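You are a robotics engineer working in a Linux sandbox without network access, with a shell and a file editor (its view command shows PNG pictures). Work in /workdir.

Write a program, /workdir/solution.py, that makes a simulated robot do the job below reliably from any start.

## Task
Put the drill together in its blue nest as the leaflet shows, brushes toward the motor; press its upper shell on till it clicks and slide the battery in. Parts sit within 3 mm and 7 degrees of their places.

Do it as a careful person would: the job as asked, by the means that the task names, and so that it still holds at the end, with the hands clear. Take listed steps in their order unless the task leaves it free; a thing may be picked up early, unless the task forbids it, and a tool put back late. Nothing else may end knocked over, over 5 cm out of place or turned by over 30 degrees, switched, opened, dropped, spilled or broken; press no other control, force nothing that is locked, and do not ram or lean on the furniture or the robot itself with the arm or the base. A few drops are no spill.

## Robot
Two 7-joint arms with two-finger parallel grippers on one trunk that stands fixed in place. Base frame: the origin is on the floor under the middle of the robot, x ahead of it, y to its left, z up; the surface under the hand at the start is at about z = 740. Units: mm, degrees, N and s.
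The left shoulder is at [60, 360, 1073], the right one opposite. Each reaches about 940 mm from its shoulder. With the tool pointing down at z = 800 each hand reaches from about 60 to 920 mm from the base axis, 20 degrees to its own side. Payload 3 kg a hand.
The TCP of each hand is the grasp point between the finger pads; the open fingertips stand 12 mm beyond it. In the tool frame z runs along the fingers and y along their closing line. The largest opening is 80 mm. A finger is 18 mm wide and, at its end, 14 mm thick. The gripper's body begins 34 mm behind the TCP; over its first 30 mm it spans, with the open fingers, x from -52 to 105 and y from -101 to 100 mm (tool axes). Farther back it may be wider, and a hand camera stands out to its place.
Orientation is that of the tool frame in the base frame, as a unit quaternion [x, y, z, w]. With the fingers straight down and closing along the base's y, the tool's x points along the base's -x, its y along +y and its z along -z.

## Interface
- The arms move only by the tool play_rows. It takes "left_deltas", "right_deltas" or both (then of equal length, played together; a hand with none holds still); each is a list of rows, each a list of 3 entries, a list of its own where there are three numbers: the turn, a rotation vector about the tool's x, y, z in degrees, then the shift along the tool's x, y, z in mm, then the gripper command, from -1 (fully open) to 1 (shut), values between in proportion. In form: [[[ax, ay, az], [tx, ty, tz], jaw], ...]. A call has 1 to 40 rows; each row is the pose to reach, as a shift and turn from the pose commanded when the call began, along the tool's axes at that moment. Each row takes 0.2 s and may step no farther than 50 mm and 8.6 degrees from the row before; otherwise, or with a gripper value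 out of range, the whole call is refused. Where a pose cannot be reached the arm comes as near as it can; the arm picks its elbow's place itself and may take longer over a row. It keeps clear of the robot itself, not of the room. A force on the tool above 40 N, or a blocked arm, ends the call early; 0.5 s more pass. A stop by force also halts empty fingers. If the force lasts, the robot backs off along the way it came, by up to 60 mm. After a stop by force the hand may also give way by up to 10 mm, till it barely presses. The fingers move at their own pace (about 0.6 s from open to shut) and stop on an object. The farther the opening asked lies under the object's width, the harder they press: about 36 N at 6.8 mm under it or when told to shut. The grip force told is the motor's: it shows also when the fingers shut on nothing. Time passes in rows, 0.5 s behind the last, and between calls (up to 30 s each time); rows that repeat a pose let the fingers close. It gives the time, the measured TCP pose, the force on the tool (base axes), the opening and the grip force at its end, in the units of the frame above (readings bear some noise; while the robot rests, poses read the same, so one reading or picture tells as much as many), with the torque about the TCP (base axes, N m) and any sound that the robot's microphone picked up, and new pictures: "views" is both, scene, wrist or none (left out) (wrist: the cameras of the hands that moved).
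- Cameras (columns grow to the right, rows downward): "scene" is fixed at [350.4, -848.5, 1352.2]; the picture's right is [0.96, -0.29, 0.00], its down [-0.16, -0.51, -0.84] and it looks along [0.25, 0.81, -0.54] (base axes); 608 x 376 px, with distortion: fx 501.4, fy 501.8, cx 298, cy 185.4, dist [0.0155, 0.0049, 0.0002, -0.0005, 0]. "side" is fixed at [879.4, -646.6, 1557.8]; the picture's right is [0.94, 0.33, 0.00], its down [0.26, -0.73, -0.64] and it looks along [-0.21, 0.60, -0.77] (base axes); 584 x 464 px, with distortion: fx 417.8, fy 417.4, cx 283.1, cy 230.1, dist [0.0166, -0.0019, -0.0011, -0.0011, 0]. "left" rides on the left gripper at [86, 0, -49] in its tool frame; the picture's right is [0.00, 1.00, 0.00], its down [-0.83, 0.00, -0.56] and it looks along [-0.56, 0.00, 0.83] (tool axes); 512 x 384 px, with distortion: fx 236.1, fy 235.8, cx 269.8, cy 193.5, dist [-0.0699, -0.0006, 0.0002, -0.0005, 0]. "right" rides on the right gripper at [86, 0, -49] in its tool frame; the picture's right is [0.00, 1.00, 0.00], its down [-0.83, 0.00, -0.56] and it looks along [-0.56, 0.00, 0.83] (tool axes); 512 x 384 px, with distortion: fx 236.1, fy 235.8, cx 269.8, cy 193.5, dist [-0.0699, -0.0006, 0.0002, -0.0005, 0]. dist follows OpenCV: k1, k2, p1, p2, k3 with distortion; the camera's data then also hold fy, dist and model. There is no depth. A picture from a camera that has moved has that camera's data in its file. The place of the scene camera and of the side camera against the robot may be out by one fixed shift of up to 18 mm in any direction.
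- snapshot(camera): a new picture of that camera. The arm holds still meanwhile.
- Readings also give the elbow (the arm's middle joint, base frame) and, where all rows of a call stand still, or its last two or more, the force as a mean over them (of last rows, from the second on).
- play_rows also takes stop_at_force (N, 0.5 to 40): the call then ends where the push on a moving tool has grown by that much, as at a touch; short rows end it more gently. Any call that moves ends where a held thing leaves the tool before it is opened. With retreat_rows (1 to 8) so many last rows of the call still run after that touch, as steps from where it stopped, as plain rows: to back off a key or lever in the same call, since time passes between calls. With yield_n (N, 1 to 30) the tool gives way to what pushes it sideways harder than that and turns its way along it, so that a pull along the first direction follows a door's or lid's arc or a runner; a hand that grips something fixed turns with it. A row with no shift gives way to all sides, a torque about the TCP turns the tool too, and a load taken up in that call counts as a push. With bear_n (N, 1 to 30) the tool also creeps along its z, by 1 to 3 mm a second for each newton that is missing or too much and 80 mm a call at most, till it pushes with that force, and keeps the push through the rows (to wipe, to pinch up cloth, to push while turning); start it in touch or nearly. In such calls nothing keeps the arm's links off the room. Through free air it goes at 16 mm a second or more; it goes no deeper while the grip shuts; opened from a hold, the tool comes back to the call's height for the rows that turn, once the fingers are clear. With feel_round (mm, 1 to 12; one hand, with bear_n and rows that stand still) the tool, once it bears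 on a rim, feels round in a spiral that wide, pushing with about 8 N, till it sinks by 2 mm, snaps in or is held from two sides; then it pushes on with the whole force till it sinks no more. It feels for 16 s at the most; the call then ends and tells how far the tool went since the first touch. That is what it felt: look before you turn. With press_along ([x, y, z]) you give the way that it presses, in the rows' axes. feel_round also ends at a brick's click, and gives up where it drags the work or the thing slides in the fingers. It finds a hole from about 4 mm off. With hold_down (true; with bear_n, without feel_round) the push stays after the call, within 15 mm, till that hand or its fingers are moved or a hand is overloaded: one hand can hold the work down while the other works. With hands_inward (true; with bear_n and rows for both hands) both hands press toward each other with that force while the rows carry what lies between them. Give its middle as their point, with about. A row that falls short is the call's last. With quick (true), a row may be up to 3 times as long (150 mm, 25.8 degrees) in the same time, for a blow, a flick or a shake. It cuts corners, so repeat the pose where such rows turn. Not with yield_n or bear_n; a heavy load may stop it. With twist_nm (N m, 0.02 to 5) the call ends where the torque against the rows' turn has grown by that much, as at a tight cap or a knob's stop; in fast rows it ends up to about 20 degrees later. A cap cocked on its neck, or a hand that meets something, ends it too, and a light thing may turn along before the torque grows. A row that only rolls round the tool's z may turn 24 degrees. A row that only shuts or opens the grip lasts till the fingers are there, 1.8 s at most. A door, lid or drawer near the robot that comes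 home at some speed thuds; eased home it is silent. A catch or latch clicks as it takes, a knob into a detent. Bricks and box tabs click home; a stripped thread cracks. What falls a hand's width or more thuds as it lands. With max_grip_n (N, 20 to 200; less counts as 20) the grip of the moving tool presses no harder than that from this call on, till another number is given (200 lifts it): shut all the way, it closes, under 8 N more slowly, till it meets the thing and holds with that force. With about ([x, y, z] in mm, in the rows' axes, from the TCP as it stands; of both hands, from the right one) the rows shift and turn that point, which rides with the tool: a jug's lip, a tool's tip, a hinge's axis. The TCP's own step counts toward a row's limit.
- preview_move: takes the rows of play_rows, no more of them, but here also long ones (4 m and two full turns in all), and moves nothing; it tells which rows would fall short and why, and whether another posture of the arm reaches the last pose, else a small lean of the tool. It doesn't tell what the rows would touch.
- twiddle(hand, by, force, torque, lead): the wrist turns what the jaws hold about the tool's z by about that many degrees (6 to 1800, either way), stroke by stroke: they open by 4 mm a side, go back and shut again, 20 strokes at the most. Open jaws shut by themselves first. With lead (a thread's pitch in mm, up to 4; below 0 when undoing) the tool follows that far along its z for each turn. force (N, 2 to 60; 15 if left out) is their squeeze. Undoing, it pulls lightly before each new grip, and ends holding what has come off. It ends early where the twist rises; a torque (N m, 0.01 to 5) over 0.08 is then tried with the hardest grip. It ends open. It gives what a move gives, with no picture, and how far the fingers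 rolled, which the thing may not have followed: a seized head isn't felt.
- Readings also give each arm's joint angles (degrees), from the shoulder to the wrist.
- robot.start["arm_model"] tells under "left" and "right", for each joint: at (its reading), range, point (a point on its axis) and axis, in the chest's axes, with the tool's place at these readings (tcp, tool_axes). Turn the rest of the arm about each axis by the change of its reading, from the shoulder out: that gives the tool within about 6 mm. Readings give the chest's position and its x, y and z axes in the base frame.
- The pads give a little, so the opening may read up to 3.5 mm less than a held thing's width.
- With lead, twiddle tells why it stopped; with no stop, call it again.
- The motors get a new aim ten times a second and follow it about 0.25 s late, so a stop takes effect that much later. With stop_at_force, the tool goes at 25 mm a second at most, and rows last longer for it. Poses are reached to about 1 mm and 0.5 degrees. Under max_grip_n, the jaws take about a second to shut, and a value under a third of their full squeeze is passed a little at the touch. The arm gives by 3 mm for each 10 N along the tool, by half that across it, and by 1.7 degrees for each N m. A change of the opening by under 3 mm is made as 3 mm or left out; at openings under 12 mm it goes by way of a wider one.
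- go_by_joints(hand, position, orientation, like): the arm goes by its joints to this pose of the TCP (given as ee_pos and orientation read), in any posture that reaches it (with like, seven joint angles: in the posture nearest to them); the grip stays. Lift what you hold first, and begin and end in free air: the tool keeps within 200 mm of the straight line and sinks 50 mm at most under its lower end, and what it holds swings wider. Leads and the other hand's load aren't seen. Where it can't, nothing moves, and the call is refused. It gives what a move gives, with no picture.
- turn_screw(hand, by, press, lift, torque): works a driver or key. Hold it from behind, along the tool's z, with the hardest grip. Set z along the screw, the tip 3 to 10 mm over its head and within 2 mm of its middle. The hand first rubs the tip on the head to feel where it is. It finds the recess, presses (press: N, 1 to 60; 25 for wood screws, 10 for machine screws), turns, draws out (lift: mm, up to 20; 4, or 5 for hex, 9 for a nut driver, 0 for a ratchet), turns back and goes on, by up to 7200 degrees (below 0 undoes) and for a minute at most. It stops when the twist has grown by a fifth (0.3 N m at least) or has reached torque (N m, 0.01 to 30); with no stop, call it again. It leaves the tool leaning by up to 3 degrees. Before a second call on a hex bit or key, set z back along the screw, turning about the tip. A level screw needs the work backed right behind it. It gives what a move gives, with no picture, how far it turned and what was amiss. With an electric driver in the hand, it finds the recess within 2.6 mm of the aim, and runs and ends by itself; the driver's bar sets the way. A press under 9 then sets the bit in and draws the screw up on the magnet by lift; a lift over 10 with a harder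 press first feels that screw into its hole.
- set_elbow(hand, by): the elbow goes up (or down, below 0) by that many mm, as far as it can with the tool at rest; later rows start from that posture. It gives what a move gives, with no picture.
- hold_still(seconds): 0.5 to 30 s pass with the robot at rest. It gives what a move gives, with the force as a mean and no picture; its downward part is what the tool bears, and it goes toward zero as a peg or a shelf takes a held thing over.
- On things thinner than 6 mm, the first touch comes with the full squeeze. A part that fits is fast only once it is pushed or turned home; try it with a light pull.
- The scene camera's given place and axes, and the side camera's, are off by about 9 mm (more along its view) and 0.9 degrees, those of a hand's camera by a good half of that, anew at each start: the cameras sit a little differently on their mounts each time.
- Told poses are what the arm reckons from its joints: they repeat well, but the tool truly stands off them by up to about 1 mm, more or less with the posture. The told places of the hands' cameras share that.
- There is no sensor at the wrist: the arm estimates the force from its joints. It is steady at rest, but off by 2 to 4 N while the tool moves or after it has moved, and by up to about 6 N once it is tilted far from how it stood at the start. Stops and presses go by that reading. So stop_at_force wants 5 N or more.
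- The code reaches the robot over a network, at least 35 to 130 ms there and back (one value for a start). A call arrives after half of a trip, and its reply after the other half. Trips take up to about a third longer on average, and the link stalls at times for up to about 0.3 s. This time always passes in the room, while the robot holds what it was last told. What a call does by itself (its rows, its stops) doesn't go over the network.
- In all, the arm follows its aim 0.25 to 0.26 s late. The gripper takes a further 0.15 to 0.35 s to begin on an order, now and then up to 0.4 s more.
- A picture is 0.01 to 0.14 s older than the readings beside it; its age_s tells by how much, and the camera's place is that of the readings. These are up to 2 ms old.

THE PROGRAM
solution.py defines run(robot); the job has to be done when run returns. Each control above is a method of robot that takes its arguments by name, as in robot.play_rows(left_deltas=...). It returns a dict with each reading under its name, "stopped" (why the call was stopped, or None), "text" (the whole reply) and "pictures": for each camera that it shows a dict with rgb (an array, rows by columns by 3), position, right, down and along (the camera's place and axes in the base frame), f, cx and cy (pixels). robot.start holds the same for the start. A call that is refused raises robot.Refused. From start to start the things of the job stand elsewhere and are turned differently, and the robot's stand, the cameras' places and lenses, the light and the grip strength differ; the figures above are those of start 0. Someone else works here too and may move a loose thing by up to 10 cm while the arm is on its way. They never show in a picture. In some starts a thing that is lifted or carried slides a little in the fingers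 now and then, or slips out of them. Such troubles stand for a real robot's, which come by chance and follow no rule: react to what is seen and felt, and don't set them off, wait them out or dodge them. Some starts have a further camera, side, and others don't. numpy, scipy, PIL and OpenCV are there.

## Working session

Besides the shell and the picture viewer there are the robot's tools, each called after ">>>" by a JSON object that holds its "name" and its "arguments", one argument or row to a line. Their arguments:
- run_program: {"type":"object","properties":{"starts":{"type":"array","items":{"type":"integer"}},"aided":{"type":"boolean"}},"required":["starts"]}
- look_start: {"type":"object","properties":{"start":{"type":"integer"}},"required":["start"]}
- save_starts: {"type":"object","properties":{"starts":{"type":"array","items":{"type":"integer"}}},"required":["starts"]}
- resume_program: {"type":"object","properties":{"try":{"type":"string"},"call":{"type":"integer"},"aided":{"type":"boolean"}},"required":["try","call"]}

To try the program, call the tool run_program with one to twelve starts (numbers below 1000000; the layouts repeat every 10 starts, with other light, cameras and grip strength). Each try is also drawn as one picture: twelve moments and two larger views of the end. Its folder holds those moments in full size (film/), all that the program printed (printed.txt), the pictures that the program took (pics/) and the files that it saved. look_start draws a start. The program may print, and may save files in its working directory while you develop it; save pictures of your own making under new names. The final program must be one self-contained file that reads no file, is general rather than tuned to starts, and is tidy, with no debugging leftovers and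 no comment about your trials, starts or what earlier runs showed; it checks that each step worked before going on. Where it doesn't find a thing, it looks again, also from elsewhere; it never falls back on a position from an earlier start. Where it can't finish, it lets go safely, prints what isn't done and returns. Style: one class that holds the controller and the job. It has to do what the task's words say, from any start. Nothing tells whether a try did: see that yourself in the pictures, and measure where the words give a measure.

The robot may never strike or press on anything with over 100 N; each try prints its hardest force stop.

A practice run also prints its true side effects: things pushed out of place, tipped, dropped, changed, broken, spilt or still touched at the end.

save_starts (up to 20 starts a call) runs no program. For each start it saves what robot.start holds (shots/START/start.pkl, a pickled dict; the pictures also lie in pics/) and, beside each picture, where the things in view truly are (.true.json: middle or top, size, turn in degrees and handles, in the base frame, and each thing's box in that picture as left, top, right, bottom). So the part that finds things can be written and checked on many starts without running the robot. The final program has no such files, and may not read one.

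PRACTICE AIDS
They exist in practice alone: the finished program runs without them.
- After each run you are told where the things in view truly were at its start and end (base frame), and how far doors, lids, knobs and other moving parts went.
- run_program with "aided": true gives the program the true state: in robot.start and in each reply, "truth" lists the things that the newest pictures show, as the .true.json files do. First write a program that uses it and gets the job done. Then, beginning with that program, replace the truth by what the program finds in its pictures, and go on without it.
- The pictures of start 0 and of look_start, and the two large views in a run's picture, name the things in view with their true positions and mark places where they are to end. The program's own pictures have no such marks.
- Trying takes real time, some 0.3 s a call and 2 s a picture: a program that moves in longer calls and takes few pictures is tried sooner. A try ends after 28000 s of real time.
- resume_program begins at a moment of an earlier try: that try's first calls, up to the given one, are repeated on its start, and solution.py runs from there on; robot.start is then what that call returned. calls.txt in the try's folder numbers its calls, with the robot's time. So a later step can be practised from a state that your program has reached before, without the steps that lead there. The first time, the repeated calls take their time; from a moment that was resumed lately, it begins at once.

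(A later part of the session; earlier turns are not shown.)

```bash
cd /workdir; sed -n 1,380p src/e_job.py
```

```text
# ---------------------------------------------------------------- the job

DOWN = np.diag([-1.0, 1.0, -1.0, 1.0])
CRUISE = TABLE + 92
TIP = 11.5
FIELD = (305, 372)
BOLDEST_FIRST = ["upper shell", "battery", "gear unit", "motor", "trigger switch", "control board", "capacitor",
                 "speed slide", "terminal block", "dust filter", "reversing lever", "brush holder", "belt clip",
                 "work light"]
SIDESTEPS = [(0, 0), (0, 0), (1, 0), (-1, 0), (0, 1), (0, -1), (1, 1), (-1, -1), (1, -1), (-1, 1)]


def tool_pose(stance):
    """The tool's pose from its position and the yaw, tilt and roll away from straight down."""
    return pose(stance[:3], *stance[3:]) @ DOWN


def at_cruise(tool):
    return raised(tool, max(0, CRUISE - tool[2, 3]))


def between_fingers(body, tool):
    """The limits, along the closing line, of what lies between the fingers; the tool is in the shape's frame."""
    x, y, z = apply(inverse(tool), body.points).T
    y = np.r_[0, y[(abs(x) < 9.5) & (z < TIP)]]
    return y.min(), y.max()


class DrillJob:
    """Drives both arms and builds the drill. A step that goes wrong raises RuntimeError."""

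    def __init__(self, robot):
        self.robot, self.reading = robot, robot.start
        self.palm, self.finger = hand_parts()
        self.table = thing(shape([block("table", (0, 1400), 1200, (-40, 0))], 400), pose((0, 0, TABLE)))
        self.sketch, self.shell, self.plate = (thing(body(), None) for body in (nest_sketch, lower_shell, nest_plate))
        self.parts = [Record(kind=sort, shape=sort.shape, seat=seat, pose=None, home=False, lost=True, failed=[])
                      for sort in kinds() for seat in sort.seats]
        self.lid, self.battery = self.parts[-2:]
        self.cards, self.latched = [], False
        self.hands = [Record(name="right", side=-1), Record(name="left", side=1)]
        for hand in self.hands:
            hand.shoulder = np.add(self.reading["chest position"], (60, 360 * hand.side, 0))
            hand.aim, hand.gap, hand.load, hand.white = self.tool(hand), 80.0, None, np.array([155.0, 150, 136])
            hand.camera = hand.mount = inverse(hand.aim) @ camera_pose(self.reading["pictures"][hand.name])
            hand.posture, hand.first_view = self.read(hand, "joint angles"), self.view(hand)

    # ------------------------------------------------------------ sensing

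    def read(self, hand, name):
        return np.array(self.reading[f"{hand.name}_{name}"], float)

    def tool(self, hand):
        turn = Rotation.from_quat(self.read(hand, "orientation")).as_rotvec(degrees=True)
        return nudge(np.r_[self.read(hand, "ee_pos"), turn])

    def fingers(self, tool, gap):
        return [thing(self.finger, tool @ pose((0, s * gap / 2, 0), 90 - 90 * s)) for s in SIDES]

    def view(self, hand):
        """The hand's picture of the last reply."""
        picture = self.reading["pictures"][hand.name]
        hand.white = table_colour(picture["rgb"], hand.white)
        view = straighten(picture, hand.white)
        view.tool = camera_pose(picture) @ inverse(hand.mount)
        view.tool[:3, 3] = self.read(hand, "ee_pos")
        view.pose = view.tool @ hand.camera
        view.near = self.fingers(view.tool, self.read(hand, "finger_gap"))
        return view

    def things(self, but=None):
        """Everything that is known to stand on the table."""
        absent = [hand.load for hand in self.hands] + [but]
        return [item for item in [self.shell, self.plate] + self.cards + self.parts
                if item.pose is not None and all(item is not other for other in absent)]

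    def around(self, item):
        """What may hide a thing or lie behind it."""
        return [self.table] + [other for other in self.things(item)
                               if length(middle(other) - middle(item)) < other.shape.radius + item.shape.radius + 60]

    def take_note(self, hand):
        """Follow what the last reply tells of the shell's catch and of the hand's load."""
        heard = str(self.reading.get("heard"))
        snap, pop = max(heard.rfind("snap"), heard.rfind("click")), heard.rfind("pop")
        if snap != pop:
            self.latched = snap > pop
        part = hand.load
        if part and self.read(hand, "finger_gap") < part.width - 3:
            hand.load, hand.aim = None, self.tool(hand)
            part.pose, part.lost = hand.aim @ part.hold, True
            part.pose[2, 3] = TABLE
            raise RuntimeError(f"the {part.kind.name} slipped out of the fingers")

    # ------------------------------------------------------------ moving

    def stance(self, hand, tool):
        """Position, yaw, tilt and roll of a tool pose, with the yaw nearest the middle of the wrist's range."""
        yaw, tilt, roll = Rotation.from_matrix((tool @ DOWN)[:3, :3]).as_euler("ZYX", degrees=True)
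        easy = self.easy_yaw(hand, tool[:3, 3])
        return np.r_[tool[:3, 3], easy + wrap(yaw - easy), tilt, roll]

    def easy_yaw(self, hand, place):
        x, y, _ = place - hand.shoulder
        return np.degrees(np.arctan2(y, x)) - 45 * hand.side

    def slack(self, hand, tool):
        """How far a pose lies within the arm's reach and the wrist's turn."""
        x, y, z = apply(inverse(tool), hand.shoulder)
        stretch = np.hypot(np.hypot(x, y) - 88, z + 207)
        turn = abs(self.stance(hand, tool)[3] - self.easy_yaw(hand, tool[:3, 3]))
        return min(716 - stretch, stretch - 300, 152 - turn)

    def room(self, tool, gap, part=None, most=8.0, load=None):
        """How far a hand and its load stay from everything but the part that it handles."""
        others = self.things(part)
        movers = [thing(self.palm, tool)] + self.fingers(tool, gap)
        movers += [thing(load.shape, tool @ load.hold)] if load else []
        for item, margin in zip(movers, (3, 0, 0, 0)):
            floor = apply(item.pose, item.shape.corners)[:, 2].min() - TABLE
            most = distance(item, others, min(floor, most + margin)) - margin
        return most

    def path(self, hand, tools, step, turn=7.5):
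        """Poses along straight lines from each tool pose to the next."""
        stances, poses = [self.stance(hand, tool) for tool in tools], []
        for first, last in zip(stances, stances[1:]):
            count = int(max(length(last[:3] - first[:3]) / step, length(last[3:] - first[3:]) / turn)) + 1
            poses += [tool_pose(stance) for stance in np.linspace(first, last, count + 1)[1:]]
        return poses

    def rows(self, hand, tools):
        rows, before = [], np.zeros(3)
        for tool in tools:
            shift, turn = np.split(six(inverse(hand.aim) @ tool), 2)
            before = min(turn, turn - 360 * unit(turn), key=lambda way: length(way - before))
            rows.append([before.tolist(), shift.tolist(), 1 - hand.gap / 40])
        return {hand.name + "_deltas": rows}

    def play(self, hand, tools, look=False, **options):
        """Play tool poses as rows; tells whether they ran to their end."""
        tools = tools + tools[-1:] * look
        for first in range(0, len(tools), 40):
            batch, views = tools[first:first + 40], "wrist" if look and first + 40 >= len(tools) else "none"
            self.reading = self.robot.play_rows(views=views, **self.rows(hand, batch), **options)
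            hand.aim, miss = batch[-1], six(inverse(batch[-1]) @ self.tool(hand))
            trace("play", hand, options, miss, self.reading)  # dev
            self.take_note(hand)
            if self.reading["stopped"] or (not options and length(miss[:3]) > 12):
                hand.aim = self.tool(hand)
                return False
        return True

    def move(self, hand, *tools, step=35.0, look=False):
        """Go through free air along straight lines; with look, returns the view from the end."""
        if not self.play(hand, self.path(hand, (hand.aim,) + tools, step), look):
            raise RuntimeError(f"the {hand.name} arm stopped short: {self.reading['stopped']}")
        return self.view(hand) if look else None

    def feel(self, hand, tool, step, force=7, look=False):
        """Go to a pose, stopping at a touch; tells whether it got there."""
        return self.play(hand, self.path(hand, (hand.aim, tool), step), look, stop_at_force=force)

    def settle(self, hand, point, goal, tolerance, way=(0, 0, 0)):
        """Correct what the joints' friction leaves, till a point that rides on the tool is at its goal.

        With a way, the tool creeps along it, and only the miss across it counts.
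        """
        for _ in range(6):
            miss = goal - apply(self.tool(hand), point)
            miss -= np.multiply(way, miss @ way)
            if length(miss) < tolerance:
                return
            self.play(hand, [pose(0.7 * miss + np.multiply(way, 0.4)) @ hand.aim])

    def ease(self, hand):
        """Take back a push: aim at where the tool is."""
        self.move(hand, pose(self.tool(hand)[:3, 3] - hand.aim[:3, 3]) @ hand.aim)

    def set_gap(self, hand, gap, look=False):
        hand.gap = float(np.clip(gap, 0, 80))
        self.play(hand, [hand.aim] * 4, look)

    def prepare(self, hand):
        """Get the other arm out of the way, and this one out of a posture that has wound itself up."""
        self.park(self.hands[hand is self.hands[0]])
        if not hand.load and abs(self.read(hand, "joint angles")[2]) > 45:
            self.park(hand)

    def travel(self, hand, goal, look=False):
        self.prepare(hand)
        return self.cross(hand, goal, look)

    def cross(self, hand, goal, look=False):
        """Rise, cross over by a free way and come down on the goal."""
        start, end = at_cruise(hand.aim), at_cruise(goal)
        ways = [[start, end]]
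        for shift in [pose((0, 0, 30))] + [pose((-back, 0, back / 2)) for back in (60, 130, 200)]:
            ways += [[start, shift @ start, end], [start, shift @ end, end], [start, shift @ start, shift @ end, end]]
        hub = np.array([540, 100 * hand.side, CRUISE + 70])
        ways.append([start] + [pose(hub - tool[:3, 3]) @ tool for tool in (start, end)] + [end])
        least = min(4, *(self.room(tool, hand.gap, load=hand.load) - 1 for tool in (start, end)))
        reach = min(0, self.slack(hand, start)) - 4
        for way in ways:
            if all(self.slack(hand, tool) > reach and self.room(tool, hand.gap, load=hand.load) > least
                   for tool in self.path(hand, way, 20)[:-1]):
                return self.move(hand, *way, goal, look=look)
        raise RuntimeError(f"no free way for the {hand.name} hand")

    def park(self, hand):
        """Lift a hand high over the other arm's way, in the arm's first posture."""
        spot = [660, 330 * hand.side, TABLE + 540]
        if length(hand.aim[:3, 3] - spot) < 20:
            return
        if hand.aim[2, 3] < TABLE + 270:
            self.cross(hand, tool_pose([560, 200 * hand.side, TABLE + 280, 0, 0, 0]))
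        self.reading = self.robot.go_by_joints(hand=hand.name, position=spot, orientation=[0, 1, 0, 0],
                                               like=hand.posture.tolist())
        trace("note", "parked", hand.name, self.read(hand, "joint angles"), self.reading["stopped"])  # dev
        hand.aim = self.tool(hand)

    def peer(self, hand, place, yaw=0):
        """The view from over a place, shifted as far as reach and room demand."""
        for back in sorted(range(-150, 400, 15), key=abs):
            tool = tool_pose([*(place + back * unit(hand.shoulder - place) * (1, 1, 0)), yaw, 0, 0])
            if self.slack(hand, tool) > 5 and self.room(tool, 80, most=20) > 15:
                self.move(hand, at_cruise(hand.aim))
                hand.gap = 80.0
                return self.travel(hand, tool, look=True)
        raise RuntimeError("no place to look from")

    def peer_round(self, hand, place, height, turns):
        """Views from over a place with the hand turned in several ways."""
        place = np.r_[place[:2], TABLE + height]
        return [self.peer(hand, place, self.easy_yaw(hand, place) + turn) for turn in turns]

    def overlook(self, hand, tool, point):
        """The view of a point from as steeply above as may be, with the hand turned as for the tool pose."""
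        for shift in (60, 40, 20, 0, -20):
            spot = at_cruise(pose(-shift * unit(tool[:3, 0] * (1, 1, 0))) @ tool)
            _, down, depth = apply(inverse(spot @ hand.camera), point)
            if down > -0.55 * depth and self.slack(hand, spot) > 0 and self.room(spot, hand.gap, load=hand.load) > 4:
                return self.travel(hand, spot, look=True)
        return self.travel(hand, at_cruise(tool), look=True)

    # ------------------------------------------------------------ finding things

    def find_nest(self):
        body, views = self.sketch.shape, [hand.first_view for hand in self.hands]
        for hand in [None] + self.hands:
            if hand:
                views.append(self.peer(hand, np.array([480, 200 * hand.side, TABLE + 330])))
            found = identify(body, [evidence(view, []) for view in views],
                             grid(np.array([620, 0, TABLE + body.middle[2]]), (220, 360), 15),
                             yawed(np.eye(3), range(0, 360, 10)), [self.table], 15, 4)
            if found and found.score > 0.2:
                self.sketch.pose = self.shell.pose = self.plate.pose = found.pose
                return
        raise RuntimeError("the nest is not in sight")

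    def overview(self, hand):
        """Views of the hand's side of the table."""
        return [self.peer(hand, self.shell.pose[:3, 3] + (x, y * hand.side, 150))
                for x, y in ((-88, 90), (87, 90), (87, 300), (-88, 300), (-263, 300), (-263, 90))]

    def calibrate_hand(self, hand):
        """Find where the camera truly sits, from turned views of the nest; returns the overview it took."""
        centre, sketch = middle(self.sketch), self.sketch
        turned = self.peer_round(hand, centre, 115, -hand.side * np.array([120, 40, -40, -120]))
        seen = [polish(sketch.shape, [evidence(view, [])], centre, sketch.pose[:3, :3], [], 14, 3) for view in turned]
        (place, shift), *_ = np.linalg.lstsq([[1, -view.tool[:2, 0] @ [1, 1j]] for view in turned],
                                             [(item or sketch).pose[:2, 3] @ [1, 1j] for item in seen], rcond=None)
        self.shell.pose = self.plate.pose = pose((place.real, place.imag, TABLE), heading(self.shell.pose))
        overview = self.overview(hand)
        hand.camera = calibrate(turned + overview, pose((shift.real, -shift.imag, 0)) @ hand.mount,
                                [self.shell, self.plate], [self.table])
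        trace("calib", hand, self, turned + overview, shift)  # dev
        return overview

    def survey(self):
        """Find the nest, the leaflets beside it and the parts."""
        self.find_nest()
        views = [view for hand in self.hands for view in self.calibrate_hand(hand)]
        atlas, foot = [evidence(view, [self.shell]) for view in views], self.shell.pose[:3, 3] + (150, 0, 0)
        for _ in range(2):
            shown = [maps for side in SIDES for maps in best_maps(atlas, foot + (0, 160 * side, 0), 2)]
            frame = find_card(shown, foot, 130) if shown else None
            if frame is not None:
                self.cards.append(thing(leaflet(), frame))
                foot = frame[:3, 3] - (0, 560, 0)
        for maps in atlas:
            maps.free &= ~cover(maps.view, self.cards)
        for part in sorted(self.parts, key=lambda part: BOLDEST_FIRST.index(part.kind.name)):
            spots = grid(self.shell.pose[:3, 3] - (45, 0, 0), FIELD, max(4, part.shape.radius / 9))
            found = self.search(part, atlas, spots[self.elbow_room(spots, part, 3) >= 3], part.kind.downs[:1])
            if found and found.score > 0.1:
                part.pose, part.lost = found.pose, False
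                for maps in atlas:
                    maps.free &= ~cover(maps.view, [part])

    def elbow_room(self, spots, part, most):
        """How far spots on the table lie from everything but a part; no more than most is told."""
        room = np.full(len(spots), float(most))
        for item in self.things(part):
            near = np.flatnonzero(length(spots - middle(item)) < item.shape.radius + most + 10)
            room[near] = np.minimum(room[near],
                                    clearance(item.shape, apply(inverse(item.pose), spots[near] + (0, 0, 5))))
        return room

    def search(self, part, atlas, spots, downs):
        """The best match of a part that rests over one of the spots with one of the directions down."""
        body, matches = part.shape, []
        for down in downs:
            upright = down[2] == -1
            yaws = np.arange(0, part.kind.symmetry if upright else 360, 15 if body.radius > 40 else 22.5)
            height = (body.corners @ down).max() - body.middle @ down
            found = identify(body, atlas, spots + (0, 0, height), yawed(levelling(down), yaws),
                             [self.shell, self.plate, self.table], max(4, body.radius / 9))
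            trace("found", part, found, down)  # dev
            if found:
                matches.append((found.score + 0.03 * upright, found))
        return max(matches, key=lambda match: match[0], default=(0, None))[1]

    def rummage(self, part, views, centre, reach, least):
        """Search views for a part in any attitude, also on what stands at the centre; tells whether it is found."""
        others = [other for other in self.parts if other is not part and not other.lost]
        beneath = np.r_[centre[:2], TABLE + 12][None]
        hidden = [other for other in others if clearance(other.shape, apply(inverse(other.pose), beneath)) > 0]
        spots, eye = grid(np.r_[centre[:2], TABLE], reach, max(4, part.shape.radius / 9)), centre + (0, 0, 1e4)
        share = cast([self.table, self.plate, self.shell] + others, eye, spots)[0]
        spots[:, 2] = eye[2] + np.minimum(share, 1) * (TABLE - eye[2])
        found = self.search(part, [evidence(view, hidden + self.cards) for view in views], spots, part.kind.downs)
        if found and found.score > least:
            part.pose = found.pose
            return True
        return False

    def relocate(self, part):
        """Look for a part round where it was last seen, then all over the table."""
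        def nearer_hand():
            return min(self.hands, key=lambda hand: length(hand.shoulder - middle(part)) + 100 * hand.side)

        for widely in (False, True)[part.pose is None:]:
            if widely:
                centre, reach = self.shell.pose[:3, 3] - (45, 0, 0), np.add(FIELD, 50)
                views = [view for hand in self.hands for view in self.overview(hand)]
            else:
                centre, reach = middle(part), 140
                views = [self.peer(nearer_hand(), np.r_[centre[:2] + offset, TABLE + 160])
                         for offset in ((-60, -70), (-60, 70), (70, 70), (70, -70))]
            if self.rummage(part, views, centre, reach, 0.1):
                views = self.peer_round(nearer_hand(), middle(part), 95, (-100, 0, 100))
                if self.rummage(part, views, middle(part), 13, 0.17):
                    part.lost = False
                    return
        raise RuntimeError(f"the {part.kind.name} is not to be found")

    def recognise(self, part, views):
        """Fit a part near its believed pose, trying the quarter turns in which it may look alike."""
        atlas, scene = [evidence(view, []) for view in views], self.around(part)
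        alike = part.shape.radius < 20 and part.pose[2, 2] > 0.9
        turns = yawed(part.pose[:3, :3], range(0, part.kind.symmetry if alike else 1, 90))
        found = [polish(part.shape, atlas, middle(part), turn, scene, 3, 9) for turn in turns]
        best = max(filter(None, found), key=lambda item: item.score, default=None)
        newest = best and scores(atlas[-1], part.shape, middle(best)[None], best.pose[None, :3, :3]).item()
        trace("recognise", part, found, newest)  # dev
        if not best or best.score < 0.17 or newest < 0.05:
            part.lost = True
            raise RuntimeError(f"the {part.kind.name} is not where it was")
        if part.kind.symmetry < 90 and alike:
            best.pose = centred(part.shape, middle(best), part.pose[:3, :3])
        turned = length(six(inverse(part.pose) @ best.pose)[3:]) > 20
        part.pose = best.pose
        if turned:
            raise RuntimeError(f"the {part.kind.name} stands otherwise than it seemed")

    def measure_shell(self, views):
        """Follow the shell, which has some play in its nest."""
        top, seat = (self.lid, self.lid.seat) if self.lid.home else (self.shell, np.eye(4))
```

```bash
cd /workdir; sed -n '381,$p' src/e_job.py
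```

```text
        before = self.shell.pose  # dev
        fit = refine(top, views, self.around(top), (1, 1, 0.7, 0.15, 0.15, 0.4))
        frame = top.pose @ inverse(seat)
        self.shell.pose = pose(frame[:3, 3], heading(frame))
        trace("fit", "shell", top, views, fit, self, six(inverse(before) @ self.shell.pose))  # dev
        for part in self.parts:
            if part.home:
                part.pose = self.shell.pose @ part.seat

    def is_seated(self, part, views):
        """Whether views show a part at its place in the shell."""
        seat = part.pose = self.shell.pose @ part.seat
        seen = thing(part.shape, seat)
        fit = refine(seen, views, self.around(part), (2, 2, 2, 4, 4, 4))
        error = six(inverse(seat) @ seen.pose)
        trace("fit", "seated " + part.kind.name, seen, views, fit, self, error)  # dev
        turn = length(error[3:5] if part.kind.symmetry < 90 else error[3:])
        return fit[0] > 0.2 and length(middle(seen) - middle(part)) < 3.5 and turn < 11

    # ------------------------------------------------------------ planning

    def grips(self, part, tilt=0):
        """Ways to hold an upright part: the tool's pose in the part's frame, the width and a weight against it."""
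        rise = TIP * (np.cos(np.radians(tilt)) - 1) + 9 * abs(np.sin(np.radians(tilt)))
        return [Record(tool=tool_pose([x, y, z + rise, direction + flip, tilt, 0]), width=width, weight=weight)
                for (x, y, z, direction, width, weight), flip in product(part.kind.grips, (-90, 90))]

    def access(self, hand, part, tool, width):
        """The cost of a tool pose at a part, infinite where it can't be taken, and the opening to use."""
        slack = min(self.slack(hand, tool), self.slack(hand, at_cruise(tool)))
        for play in (13, 9, 6) if slack > 0 else ():
            room = self.room(tool, width + play, part, 3) if width + play <= 80 else 0
            if room > 1:
                astray = abs(apply(tool, self.palm.corners)[:, 1] - self.shell.pose[1, 3]).max() - FIELD[1]
                failures = sum(name == hand.name and length(six(inverse(other) @ tool)) < 10
                               for name, other in part.failed)
                return (13 - play + 2 * (3 - room) + max(0, 34 - slack) / 4 + max(0, astray) / 8 + 6 * failures,
                        width + play)
        return np.inf, None

    def direct_plans(self, part, frame):
        """The ways to take a part from an upright pose straight to its seat, the best first."""
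        plans, entry = [], self.shell.pose @ part.seat @ part.kind.entry
        for hand, grip in product(self.hands, self.grips(part)):
            cost, release = self.access(hand, part, entry @ grip.tool, grip.width)
            for spin in range(0, 360, part.kind.symmetry) if release else ():
                start = frame @ pose(yaw=spin)
                price, gap = self.access(hand, part, start @ grip.tool, grip.width)
                if gap:
                    plans.append(Record(cost=cost + price + 6 * grip.weight + (hand.side > 0), part=part, hand=hand,
                                        start=start, reach=grip.tool, gap=gap, grip=grip, goal=entry,
                                        release=release, final=True))
        return sorted(plans, key=lambda plan: plan.cost)

    def leaning_takes(self, part):
        """Takes of an upright part, from plain to awkward; it lines up with the fingers as they close."""
        for askew in ([(0, 0)], [(0, s * 18) for s in SIDES], [(s * 12, 0) for s in SIDES],
                      [(0, s * 33) for s in SIDES], list(product((-20, 20), (-22, 0, 22))),
                      list(product((-16, -8, 0, 8, 16), (-42, -33, 33, 42)))):
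            yield [Record(cost=abs(tilt) / 4 + 2 * grip.weight, start=part.pose @ pose(yaw=spin), grip=grip,
                          reach=pivot(grip.tool[:3, 3], yaw=twist) @ grip.tool @ pivot((0, 0, 5), roll=roll),
                          down=part.kind.downs[0])
                   for (roll, twist), tilt, spin in product(askew, (0, 12, -12, 24, -22, 35, 44, 50),
                                                            range(0, 180, max(part.kind.symmetry, 30)))
                   for grip in self.grips(part, tilt)]

    def tipping_takes(self, part):
        """Takes of a fallen part from which the wrist can tip it upright, or from its head on to its side."""
        body, now, takes = part.shape, -part.pose[2, :3], []
        downs = part.kind.downs[:1] if now[2] < 0.7 else part.kind.downs[1:5]
        for down, tilt, depth in product(downs, (55, 60, 65, 70, 78), (1, 4, 10, 24)):
            side = unit(now - down * (now @ down))
            tool = pose()
            tool[:3, :3] = np.c_[-side, np.cross(side, down), -down] @ tool_pose([0, 0, 0, 0, tilt, 0])[:3, :3]
            corner = body.middle + down * ((body.corners @ down).min() + depth - body.middle @ down)
            corner = corner + side * min((body.corners @ side).max() - body.middle @ side, 12)
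            corner = corner - now * max(0, corner @ now + 2 - (body.corners @ now).max())
            tool[:3, 3] = corner - tool[:3, :3] @ (9, 0, TIP)
            low, high = between_fingers(body, tool)
            grip = Record(tool=tool @ pose((0, (low + high) / 2, 0)), width=high - low)
            if grip.width > 5:
                takes.append(Record(cost=abs(tilt - 65) / 5 + 4 / depth, start=part.pose, grip=grip, reach=grip.tool,
                                    down=down))
        yield takes

    def free_spots(self, part):
        """Places with room about them to set a part down, the handiest first."""
        handy = np.array([520, 0, TABLE])
        spots = grid(handy, (100, 260), 20)
        room = self.elbow_room(spots, part, part.shape.radius + 35) - part.shape.radius
        order = np.argsort(length(spots - handy) - 8 * room)
        return list(spots[order[room[order] > 5][:8]])

    def relay_plans(self, part):
        """Ways to bring a part to a better place or attitude; a fallen one may be set on the upper shell."""
        def serves(plan, goal):
            return self.access(plan.hand, part, goal @ plan.grip.tool, plan.grip.width)[0] < 5 and (
                not upright or any(onward.cost < 25 for onward in self.direct_plans(part, goal)))

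        upright, spots = part.pose[2, 2] > 0.9, self.free_spots(part)
        if not upright and part.shape.radius < 40 and not self.lid.lost:
            spots = spots[:2] + [apply(self.lid.pose, point) for point in ((16, 0, 24), (10, -32, 24))]
        for takes in self.leaning_takes(part) if upright else self.tipping_takes(part):
            plans = []
            for hand, take in product(self.hands, takes):
                wide = max(take.grip.width, 2 * max(np.abs(between_fingers(part.shape, take.reach))))
                cost, gap = self.access(hand, part, take.start @ take.reach, wide)
                if gap:
                    plans.append(Record(**dict(vars(take), cost=take.cost + cost), part=part, hand=hand, gap=gap,
                                        release=take.grip.width + 6, final=False))
            for plan in sorted(plans, key=lambda plan: plan.cost)[:5 if upright else 40]:
                landing = levelling(plan.start[:3, :3] @ plan.down) @ plan.start[:3, :3]
                goals = (standing(part.shape, spot, turn)
                         for spot, turn in product(spots, yawed(landing, (0, 45, -45, 90, -90, 135, -135, 180))))
                for plan.goal in islice((goal for goal in goals if serves(plan, goal)), 3):
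                    yield plan

    def in_reach(self, plan):
        """Whether the robot says that the arm can follow a plan."""
        hand, take, put = plan.hand, plan.start @ plan.reach, plan.goal @ plan.grip.tool
        self.prepare(hand)
        way = [hand.aim, at_cruise(take), take, at_cruise(take), at_cruise(put), put]
        reply = self.robot.preview_move(**self.rows(hand, self.path(hand, way, 250, 30)[:40]))
        if "short" in reply["text"]: trace("note", "preview", hand.name, self.stance(hand, take), self.stance(hand, put), reply["text"][:200])  # dev
        return "fall short" not in reply["text"]

    def choose_plan(self, part):
        """The next move toward seating a part, which may be to clear a neighbour out of the way."""
        direct = self.direct_plans(part, part.pose) if part.pose[2, 2] > 0.9 else []
        loose = [other for other in self.parts if other is not part and not other.home and not other.lost]
        near = [other for other in loose if distance(part, [other], 60) < 60]
        near.sort(key=lambda other: distance(part, [other], 60))
        doubtful = None
        for plans in [direct[:4]] + [islice(self.relay_plans(mover), 24) for mover in [part] + near]:
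            for plan in plans:
                if self.in_reach(plan):
                    return plan
                doubtful = doubtful or Record(**vars(plan))
        if not doubtful:
            part.lost = True
            raise RuntimeError(f"there is no way to take the {part.kind.name}")
        return doubtful

    # ------------------------------------------------------------ handling

    def pick(self, plan):
        part, hand = plan.part, plan.hand
        part.pose, hand.gap = plan.start, plan.gap
        views = [self.overlook(hand, part.pose @ plan.reach, middle(part))]
        self.recognise(part, views)
        tool, top = part.pose @ plan.reach, apply(part.pose, part.shape.corners)[:, 2].max()
        views.append(self.move(hand, at_cruise(tool), raised(tool, top + 22 - tool[2, 3]), look=True))
        self.recognise(part, views)
        if not self.feel(hand, part.pose @ plan.reach, 5, look=True):
            raise RuntimeError(f"the fingers met something on the way to the {part.kind.name}")
        views.append(self.view(hand))
        self.recognise(part, views)
        up = abs(part.pose[2, :3])
        spins = part.kind.symmetry < 90 and up[2] > 0.9
        fit = refine(part, views, self.around(part), np.r_[2 - 1.3 * up, 0.1 + 4 * up * (not spins)])
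        trace("fit", "before grip", part, views[1:], fit, self, six(inverse(self.tool(hand)) @ part.pose @ plan.reach))  # dev
        place = (part.pose @ plan.reach)[:3, 3]
        self.settle(hand, np.zeros(3), place, 1.2)
        self.set_gap(hand, 0)
        part.width = self.read(hand, "finger_gap")
        if not plan.grip.width - 4 < part.width < (plan.grip.width + 2 if plan.final else plan.gap - 2):
            part.lost = True
            self.set_gap(hand, plan.gap)
            raise RuntimeError(f"the fingers did not close on the {part.kind.name}")
        part.hold = pose(apply(inverse(self.tool(hand)), place) * (1, 0, 1)) @ inverse(plan.grip.tool)
        hand.load = part
        self.move(hand, raised(hand.aim, 15), step=5)

    def inspect_hold(self, hand, view):
        """See where the held part sits between the pads, and whether it has slid down."""
        part = hand.load
        part.pose, drops = view.tool @ part.hold, np.arange(-1, 9, 0.5)
        match = scores(evidence(view, []), part.shape, middle(part) - np.outer(drops, (0, 0, 1)),
                       part.pose[None, :3, :3]).ravel()
        slid = match.max() > match[drops < 1.5].max() + 0.06
        seen = thing(part.shape, raised(part.pose, -drops[match.argmax()] * slid))
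        fit = refine(seen, [view], self.around(part), np.r_[0.5 * abs(part.hold[1, :3]) + (0, 0, 2), 0.3, 0.3, 0.5])
        shift = six(inverse(view.tool) @ seen.pose @ inverse(part.hold))
        trace("fit", "in hand" + " SLID" * int(slid), seen, [view], fit, self, shift)  # dev
        part.hold = pose((0, 0.6 * shift[1], shift[2] * slid)) @ part.hold
        view.near.append(thing(part.shape, view.tool @ part.hold))

    def let_go(self, hand, gap):
        """Open the fingers and rise from the part; returns the view from before rising."""
        self.ease(hand)
        part, hand.load = hand.load, None
        part.pose = self.tool(hand) @ part.hold
        self.set_gap(hand, max(gap, 13), look=True)
        view = self.view(hand)
        self.move(hand, raised(hand.aim, 28), step=7)
        return view

    def set_down(self, hand, goal):
        part, tool = hand.load, goal @ inverse(hand.load.hold)
        self.travel(hand, raised(tool, 10))
        self.feel(hand, raised(tool, -1), 1.5, 6)
        self.let_go(hand, part.width + 7)
        part.pose = goal

    def push_in(self, hand, goal):
        """Push the held part along its last straight stretch; tells whether it got to the goal."""
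        part = hand.load
        way = goal[:3, :3] @ -unit(part.kind.back)

        def rest():
            return (goal[:3, 3] - apply(self.tool(hand), part.hold[:3, 3])) @ way

        self.move(hand, goal @ pose(part.kind.back) @ inverse(part.hold))
        self.settle(hand, part.hold[:3, 3], goal[:3, 3], 0.4, way)
        trace("note", "over", six(inverse(goal) @ self.tool(hand) @ part.hold))  # dev
        beyond = 5 if part is self.battery else 1.5 * (part.kind.entry[2, 3] == 0)
        self.feel(hand, pose(way * (rest() + beyond)) @ hand.aim, 1.2, 9)
        trace("note", "down", part.kind.name, six(inverse(goal) @ self.tool(hand) @ part.hold))  # dev
        if part is self.battery and rest() < 20:
            self.feel(hand, pose(way * (rest() + 7)) @ hand.aim, 1.2, 20)
            trace("note", "slid", six(inverse(goal) @ self.tool(hand) @ part.hold))  # dev
        if rest() < (1 if part is self.battery else 5):
            return True
        self.move(hand, pose(way * (rest() - length(part.kind.back))) @ hand.aim, step=5)
        return False

    def seat(self, plan):
        """Bring the held part to its place, trying a little aside where it catches, and let go of it."""
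        part, hand = plan.part, plan.hand

        def entry():
            return self.shell.pose @ part.seat @ part.kind.entry

        def hover():
            return raised(entry() @ pose(part.kind.back) @ inverse(part.hold), 3)

        views = [self.overlook(hand, hover(), entry()[:3, 3])]
        self.inspect_hold(hand, views[0])
        self.measure_shell(views)
        self.move(hand, at_cruise(hover()))
        for sidestep in SIDESTEPS:
            views.append(self.move(hand, hover(), step=20, look=True))
            self.inspect_hold(hand, views[-1])
            self.measure_shell(views)
            if self.push_in(hand, entry() @ pose(1.1 * np.insert(sidestep, abs(part.kind.back).argmax(), 0))):
                break
            views = []
        else:
            raise RuntimeError(f"the {part.kind.name} does not go in")
        if part.kind.lean:
            self.feel(hand, hand.aim @ part.hold @ pivot((0, 0, 5), roll=part.kind.lean) @ inverse(part.hold), 0.5, 9)
        if part is self.lid:
            self.feel(hand, raised(hand.aim, -16), 0.8, 28)
        views = [self.let_go(hand, plan.release)]
        views.append(self.overlook(hand, at_cruise(hover()) if part.kind.lean else hand.aim, middle(part)))
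        part.home = self.is_seated(part, views)
        if not part.home:
            views = self.peer_round(hand, middle(part), 100, (-90, 0, 90))
            self.measure_shell(views)
            part.home = self.is_seated(part, views)
        if not part.home:
            part.lost = True
            raise RuntimeError(f"the {part.kind.name} does not sit in its place")

    def press_lid(self):
        """Press on the upper shell with shut fingers till its catch is heard."""
        hand = self.hands[0]
        for point in ((10, -35), (0, 0), (19, -85)):
            if not self.latched:
                tool = self.lid.pose @ tool_pose([*point, 24 + TIP + 6, 90, 0, 0])
                hand.gap = 0.0
                self.travel(hand, tool)
                self.feel(hand, raised(tool, -20), 0.8, 32)
                self.move(hand, raised(tool, 20))
        if not self.latched:
            raise RuntimeError("the upper shell does not click")

    # ------------------------------------------------------------ the steps

    def advance(self, part):
        """Make one move toward seating a part."""
        if part.lost:
            self.relocate(part)
        plan = self.choose_plan(part)
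        trace("plan", plan, self)  # dev
        hand = plan.hand
        if plan.final and (part is self.lid or part is self.battery):
            views = self.peer_round(hand, middle(self.shell), 112, (-80, 0, 80))
            self.measure_shell(views)
            [self.is_seated(other, views) for other in self.parts if other.home]  # dev
        try:
            self.pick(plan)
            if plan.final:
                self.seat(plan)
            else:
                self.set_down(hand, plan.goal)
        except (RuntimeError, self.robot.Refused):
            plan.part.failed.append((hand.name, plan.start @ plan.reach))
            if hand.load:
                self.put_back(hand, plan.start @ plan.reach @ hand.load.hold if not plan.final else plan.start)
            raise

    def put_back(self, hand, frame):
        """Set the held part down where it came from or, failing that, gently on what is beneath it."""
        try:
            self.set_down(hand, frame)
        except (RuntimeError, self.robot.Refused):
            if hand.load:
                hand.load.lost = True
                self.feel(hand, raised(hand.aim, TABLE + TIP - hand.aim[2, 3]), 3, 6)
                self.let_go(hand, hand.load.width + 10)

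    def persist(self, step, is_done, attempts):
        """Repeat a step till it has worked; tells whether it has."""
        for _ in range(attempts):
            if is_done():
                break
            try:
                step()
            except (RuntimeError, self.robot.Refused) as trouble:
                print(f"Setback: {trouble}.")
        return is_done()

    def assemble(self):
        if not self.persist(self.survey, lambda: not all(part.lost for part in self.parts), 2):
            return
        for part in self.parts:
            trace("checkpoint", self)  # dev
            if not self.persist(lambda: self.advance(part), lambda: part.home, 12):
                return
            if self.lid.home and not self.persist(self.press_lid, lambda: self.latched, 2):
                return

    def run(self):
        self.assemble()
        trace("checkpoint", self)  # dev
        for hand in self.hands:
            self.persist(lambda: self.park(hand), lambda: hand.aim[2, 3] > TABLE + 500, 2)
        undone = [f"the {part.kind.name} is not in its place" for part in self.parts if not part.home]
        undone += ["the upper shell has not clicked"] * (self.lid.home and not self.latched)
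        print("Not done: " + "; ".join(undone) + "." if undone else "The drill is together.")


def run(robot):
    DrillJob(robot).run()
```

```bash
cd /workdir; cat dev/wrap.py dev/build.py dev/rv.py dev/log.py dev/tr.sh; ls runs | tail -30; ls dev
```

```text
# ================================================================ development only
import pickle, time, os, sys, traceback
np.set_printoptions(suppress=True, linewidth=200, precision=1)
DEV = Record(calls=0, tiles=[], t0=time.time(), quiet=False, pics=0, offline=False, time=0, truth={})
def _f(v, n=1): return '[' + ' '.join(('%.' + str(n) + 'f') % x for x in np.ravel(v)) + ']'
def _rgb(v): return np.clip(v.image[:, :, ::-1] * 150, 0, 255).astype(np.uint8)
def _overlay(it, v, scene, text, n=200, dots=True):
    c = middle(it); half = max(it.shape.radius * 1.15, 26)
    d = unit(c - v.pose[:3, 3]); r = unit(np.cross(v.pose[:3, 1], d)); dn = np.cross(d, r); g = np.mgrid[-1:1:n * 1j, -1:1:n * 1j] * half
    im = cv2.remap(_rgb(v), project(v, c + g[1][..., None] * r + g[0][..., None] * dn).astype(np.float32), None, cv2.INTER_CUBIC)
    if dots:
        e = outline(it, v.pose[:3, 3], [it] + scene + v.near); q = e.points - v.pose[:3, 3]; q = q / (q @ d)[:, None] * length(c - v.pose[:3, 3])
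        for a, b in zip(q @ r, q @ dn): cv2.circle(im, (int((a / half + 1) * (n - 1) * 2), int((b / half + 1) * (n - 1) * 2)), 2, (0, 255, 0), -1, cv2.LINE_AA, 2)
    cv2.putText(im, text, (2, 12), 0, .4, (0, 0, 255), 1)
    return im
def _tile(it, views, job, text):
    for v in views:
        cv2.imwrite('tile_%03d_%03d.jpg' % (DEV.calls, DEV.pics), _overlay(it, v, [o for o in job.around(it) if o.shape is not it.shape], '%d %s' % (DEV.calls, text))); DEV.pics += 1
def trace(what, *a):
    p = lambda *x: print('#%d' % DEV.calls, *x, flush=True)
    if what == 'play':
        hand, options, miss, r = a; n = hand.name
        extra = r['text'] if DEV.text else ''
        sound = ['HEARD ' + str(r['heard'])] if r.get('heard') else []
        p('  .', n[0], _f(r[n + '_ee_pos']), 'miss', _f(miss), 'F', _f(r[n + '_ft_force']), 'gap', r[n + '_finger_gap'], r[n + '_grasp_force'], options or '', (r['stopped'] or '').split('; the commanded')[0].replace('the force on the tool changed by as much as was asked', 'touch'), *sound, *[k + ': ' + str(r[k])[:150] for k in r if 'reach' in k or 'short' in k])
    elif what == 'calib':
        hand, job, views, shift = a
        p('calib', hand.name, 'shift', np.round(shift, 1), _f(six(hand.camera @ inverse(hand.mount))), 'nest', _f(job.shell.pose[:3, 3]), '%.2f' % heading(job.shell.pose), 'cpu %.0f' % time.process_time())
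    elif what == 'found':
        part, it, down = a
        p('found', part.kind.name, _f(down), it and (_f(middle(it), 0), round(heading(it.pose)), round(it.score, 2)))
    elif what == 'recognise':
        part, found, newest = a
        p('  recognise', part.kind.name, [it and round(it.score, 2) for it in found], 'newest', newest and round(newest, 2))
    elif what == 'fit':
        tag, it, views, fit, job, delta = a
        p('  fit', tag, 'support %.2f' % fit[0], 'spread', _f(fit[1], 2), 'delta', _f(delta, 2))
        if tag != 'shell' and len(views) < 3: _tile(it, views, job, tag)
    elif what == 'plan':
        plan, job = a
        p('PLAN', plan.part.kind.name, plan.hand.name, 'cost %.0f' % plan.cost, 'at', _f(job.stance(plan.hand, plan.start @ plan.reach), 0), 'w %.0f %.0f %.0f' % (plan.grip.width, plan.gap, plan.release), '' if plan.final else 'to ' + _f(job.stance(plan.hand, plan.goal @ plan.grip.tool), 0), 'cpu %.0f t %.0f' % (time.process_time(), DEV.time))
    elif what == 'checkpoint':
        job = a[0]
        if job.parts[-3].home: judge(job)
        robot, job.robot = job.robot, None
        for it in job.parts: it.shape.templates.clear()
        for h in job.hands: h.__dict__.pop('first_view', None)
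        pickle.dump((DEV.calls, job.__dict__), open('state_%03d.pkl' % DEV.calls, 'wb')); job.robot = robot
    else:
        p(what, *[_f(x, 2) if isinstance(x, np.ndarray) else x for x in a])
DEV.text = False
class Logged:
    def __init__(self, robot):
        self.robot, self.start, self.Refused = robot, robot.start, robot.Refused
        self.file = open('log.pkl', 'wb'); self.keep('start', {}, robot.start)
    def keep(self, name, args, reply):
        reply = dict(reply)
        reply['pictures'] = {k: dict(v, rgb=cv2.imencode('.png', v['rgb'])[1]) for k, v in (reply.get('pictures') or {}).items()}
        pickle.dump((DEV.calls, name, args, reply), self.file); self.file.flush()
    def __getattr__(self, name):
        def call(**args):
            DEV.calls += 1
            reply = getattr(self.robot, name)(**args); DEV.time = reply.get('time', DEV.time)
            for t in reply.get('truth') or []:
                if ('lever' in t['name'] or 'clip' in t['name']) and t['tilt'] != DEV.truth.get(t['name'] + '0', (0, {'tilt': 0}))[1]['tilt']: print('#%d TILT' % DEV.calls, t['name'], t['tilt'], 't', DEV.time)
            for t in reply.get('truth') or []: DEV.truth[t['name'] + str(int(t['centre'][0] > 700) * ('brush' in t['name']))] = (DEV.calls, t)
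            self.keep(name, args, reply); return reply
        return call
def truths(*names):
    for k, (n, t) in DEV.truth.items():
        if not names or any(x in k for x in names): print('#%d truth' % n, k, t['centre'], 'yaw', t['yaw'], 'tilt', t['tilt'], t['foot_top_z'])
def run(robot):
    if not RESUME: job = DrillJob(Logged(robot))
    else:
        job = DrillJob.__new__(DrillJob); job.robot = Logged(robot)
        DEV.calls, state = pickle.load(open(RESUME, 'rb')); state.pop('robot'); job.__dict__.update(state)
        for it, fresh in zip(job.parts, [Record(kind=k, seat=s) for k in kinds() for s in k.seats]): it.kind, it.shape, it.seat = fresh.kind, fresh.kind.shape, fresh.seat
    real, sys.stdout = sys.stdout, open('trace.txt', 'w')
    try: experiment(job) if 'experiment' in globals() else job.run()
    finally: sys.stdout.flush(); sys.stdout = real
    print(*[l for l in open('trace.txt') if l.startswith(('Setback', 'Not done', 'The drill'))][-8:], sep='', end='')
    print('cpu %.0f real %.0f robot %.0f calls %d' % (time.process_time(), time.time() - DEV.t0, DEV.time, DEV.calls))
NAMES={'brass brush holder':'brush holder','dust filter':'dust filter','yellow reversing lever':'reversing lever','white work light':'work light','red speed slide':'speed slide','belt clip':'belt clip','drill motor':'motor','gear unit with chuck':'gear unit','grey terminal block':'terminal block','green control board':'control board','blue capacitor':'capacitor','trigger switch':'trigger switch','upper drill shell':'upper shell','drill battery':'battery'}
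def judge(job, tag='JUDGE'):
    if not job.robot.start.get('truth'): return
    T = job.robot.robot.snapshot(camera='scene')['truth']; DEV.calls += 1
    top = [t for t in T if t['name'] == 'lower drill shell'] or [t for t in T if t['name'] == 'upper drill shell' and job.lid.home]
    if not top: return
    S = pose((*top[0]['centre'][:2], TABLE), top[0]['yaw'] * .5 + heading(job.shell.pose) * .5) @ pose((*-job.lid.shape.middle[:2], 0)); out = []
    for t in T:
        c = [(apply(inverse(S), t['centre']) - apply(p.seat, p.shape.middle), p) for p in job.parts if p.kind.name == NAMES.get(t['name']) and p.home]
        if c:
            e, p = min(c, key=lambda x: length(x[0])); s = p.kind.symmetry
            out.append('%s %s y%.0f t%s' % (p.kind.name[:7], _f(e), (t['yaw'] - heading(S @ p.seat) + s / 2) % s - s / 2, t['tilt']))
    print(tag, ' | '.join(out))
import sys,glob,re
src='\n'.join(open(f).read() for f in sorted(glob.glob('/workdir/src/[a-e]_*.py')))
if len(sys.argv)>1 and sys.argv[1]=='final':
    src=''.join(l for l in src.splitlines(True) if not l.rstrip().endswith('# dev'))
else:
    src+=open('/workdir/dev/wrap.py').read()+'RESUME = %r\n'%(sys.argv[1] if len(sys.argv)>1 and sys.argv[1]!='-' else None)
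if len(sys.argv)>2: src+=open(sys.argv[2]).read()
open('/workdir/solution.py','w').write(src); compile(src,'solution.py','exec'); print(len(src.splitlines()),'lines')
# views of a logged run, with the state's calibration
import sys,pickle,glob,time; sys.path.insert(0,'/workdir/dev')
for f in sorted(glob.glob('/workdir/src/[a-e]_*.py')): exec(open(f).read())
exec(open('/workdir/dev/wrap.py').read())
import log
np.set_printoptions(suppress=True,linewidth=170,precision=2)
def sheet(ims,n,name='m'):
    ims=list(ims)+[ims[0]*0]*(-len(ims)%n); cv2.imwrite(f'/workdir/pics/{name}.png',np.vstack([np.hstack(ims[i:i+n]) for i in range(0,len(ims),n)]))
def reply(L,n):
    r=dict([e for e in L if e[0]==n][0][3]); r['pictures']={h:log.pic(r,h) for h in r['pictures']}; return r
def job_at(run,n,L=None):
    L=L or log.load(run); fs=[f for f in sorted(glob.glob(f'/workdir/runs/{run}/state_*.pkl')) if int(f[-7:-4])<=n]
    job=DrillJob.__new__(DrillJob); job.__dict__.update(pickle.load(open(fs[-1],'rb'))[1]); job.L=L
    for it,(k,s) in zip(job.parts,[(k,s) for k in kinds() for s in k.seats]): it.kind,it.shape,it.seat=k,k.shape,s
    job.shell.shape=lower_shell()
    return job
def view_at(job,n):
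    job.reading=reply(job.L,n); h=[h for h in job.hands if h.name in job.reading['pictures']][0]; return job.view(h)
def crop(v,c,half,its=(),scene=(),n=400,gain=1.0,text=''):
    d=unit(c-v.pose[:3,3]); r=unit(np.cross(v.pose[:3,1],d)); dn=np.cross(d,r); g=np.mgrid[-1:1:n*1j,-1:1:n*1j]*half
    im=cv2.remap(np.clip(v.image[:,:,::-1]*150*gain,0,255).astype(np.uint8),project(v,c+g[1][...,None]*r+g[0][...,None]*dn).astype(np.float32),None,cv2.INTER_CUBIC)
    for it in its:
        q=outline(it,v.pose[:3,3],list(its)+list(scene)+v.near).points-v.pose[:3,3]; q=q/(q@d)[:,None]*length(c-v.pose[:3,3])
        for a,b in zip(q@r,q@dn): cv2.circle(im,(int((a/half+1)*(n-1)*2),int((b/half+1)*(n-1)*2)),3,(0,255,0),-1,cv2.LINE_AA,2)
    cv2.putText(im,str(text),(2,12),0,.45,(0,0,255),1); return im
import pickle,cv2,numpy as np
def load(run):
    out=[]
    with open(f'/workdir/runs/{run}/log.pkl','rb') as f:
        while True:
            try: out.append(pickle.load(f))
            except EOFError: return out
def pic(reply,h): 
    p=dict(reply['pictures'][h]); p['rgb']=cv2.imdecode(p['rgb'],1); return p
#!/bin/bash
# short trace of a run: only plans that are unusual, troubles and seat results
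grep -v '   \. ' runs/$1/trace.txt | grep -v 'found\|recognise\|fit shell\|fit before\|in hand\|note over\|calib\|relaxed' | cut -c1-${2:-130} | sed 's/support/s/; s/spread \[[^]]*\]//; s/time: .*//; s/cpu .*//'
008_start5
008_start6
008_start7
008_start8
008_start9
009_start0
010_start0
011_start0
012_start0
012_start2
013_start0
013_start2
014_start2
015_start2
016_start0
017_start0
018_start0
019_start0
019_start1
019_start3
020_start6
021_start6
022_start1
023_start1
024_start4
024_start5
024_start6
024_start7
024_start8
024_start9
X.pkl
ba.py
base.py
base2.py
build.py
cal8.pkl
cam.py
collect8.py
crop.py
dims.pkl
e_job_v2.txt
e_job_v3.txt
edge.py
fitparts.py
lay.py
leaf.py
lib.py
log.py
lower.pkl
models0.py
replay.py
rv.py
sheet.py
shellcams.pkl
t1.py
t10.py
t11.py
t12.py
t13.py
t14.py
t15.py
t16.py
t17.py
t18.py
t19.py
t2.py
t20.py
t21.py
t22.py
t3.py
t4.py
t5.py
t6.py
t7.py
t8.py
t9.py
tiles.py
tr.sh
wrap.py
```

```bash
cd /workdir; grep -n -i -E "Setback|slip|left the tool" runs/0*/printed.txt | head -60; for r in runs/019_* runs/024_*; do echo $r; grep -n -E "left the tool" $r/trace.txt | cut -c1-220; done
```

```text
runs/019_start0/printed.txt:1:Setback: the brush holder stands otherwise than it seemed.
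runs/019_start0/printed.txt:2:Setback: the brush holder stands otherwise than it seemed.
runs/019_start0/printed.txt:3:Setback: the brush holder slipped out of the fingers.
runs/019_start0/printed.txt:4:Setback: the work light stands otherwise than it seemed.
runs/019_start0/printed.txt:5:Setback: the control board does not go in.
runs/019_start0/printed.txt:6:Setback: the control board does not go in.
runs/019_start1/printed.txt:1:Setback: the gear unit is not where it was.
runs/019_start3/printed.txt:1:Setback: the brush holder stands otherwise than it seemed.
runs/019_start3/printed.txt:2:Setback: the trigger switch slipped out of the fingers.
runs/024_start5/printed.txt:1:Setback: the brush holder stands otherwise than it seemed.
runs/024_start5/printed.txt:2:Setback: the work light stands otherwise than it seemed.
runs/024_start5/printed.txt:3:Setback: the speed slide stands otherwise than it seemed.
runs/024_start5/printed.txt:4:Setback: the motor is not where it was.
runs/024_start7/printed.txt:1:Setback: the reversing lever is not where it was.
runs/024_start8/printed.txt:1:Setback: the gear unit is not to be found.
runs/024_start8/printed.txt:2:Setback: the gear unit is not to be found.
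runs/024_start8/printed.txt:3:Setback: the gear unit is not to be found.
runs/024_start8/printed.txt:4:Setback: the gear unit is not to be found.
runs/024_start8/printed.txt:5:Setback: the gear unit is not to be found.
runs/024_start8/printed.txt:6:Setback: the gear unit is not to be found.
runs/024_start8/printed.txt:7:Setback: the gear unit is not to be found.
runs/024_start9/printed.txt:1:Setback: the brush holder stands otherwise than it seemed.
runs/024_start9/printed.txt:2:Setback: the motor slipped out of the fingers.
runs/019_start0
160:#117   . l [460.1 -59.8 791.7] miss [-3.5 -0.9 -10.2 0.2 0.2 -0.1] F [-0.4 -0.3 -0.3] gap 0.0 27.7  stopped in row 18 (left hand): the held thing left the tool
runs/019_start1
runs/019_start3
573:#371   . r [478.8 -228.5 792.7] miss [-0.4 -0.7 -0.0 0.0 -0.1 -0.0] F [-1.1 -0.6 -1.2] gap 0.0 21.9  stopped in row 4 (right hand): the held thing left the tool
runs/024_start4
261:#169   . l [644.9 -74.3 831.1] miss [-34.6 96.4 0.9 -0.1 0.2 30.1] F [0.2 1.0 0.1] gap 0.0 28.8  stopped in row 14 (left hand): the held thing left the tool
runs/024_start5
runs/024_start6
runs/024_start7
runs/024_start8
325:#205   . l [795.4 200.8 832.1] miss [258.1 99.8 -0.1 -0.2 -0.0 -45.4] F [0.0 0.4 1.3] gap 20.5 0.1  stopped in row 4 (left hand): the held thing left the tool
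runs/024_start9
323:#214   . r [513.7 -57.5 833.3] miss [22.0 184.9 -1.3 -0.4 0.2 1.8] F [-0.1 0.2 0.5] gap 0.0 33.2  stopped in row 5 (right hand): the held thing left the tool
```

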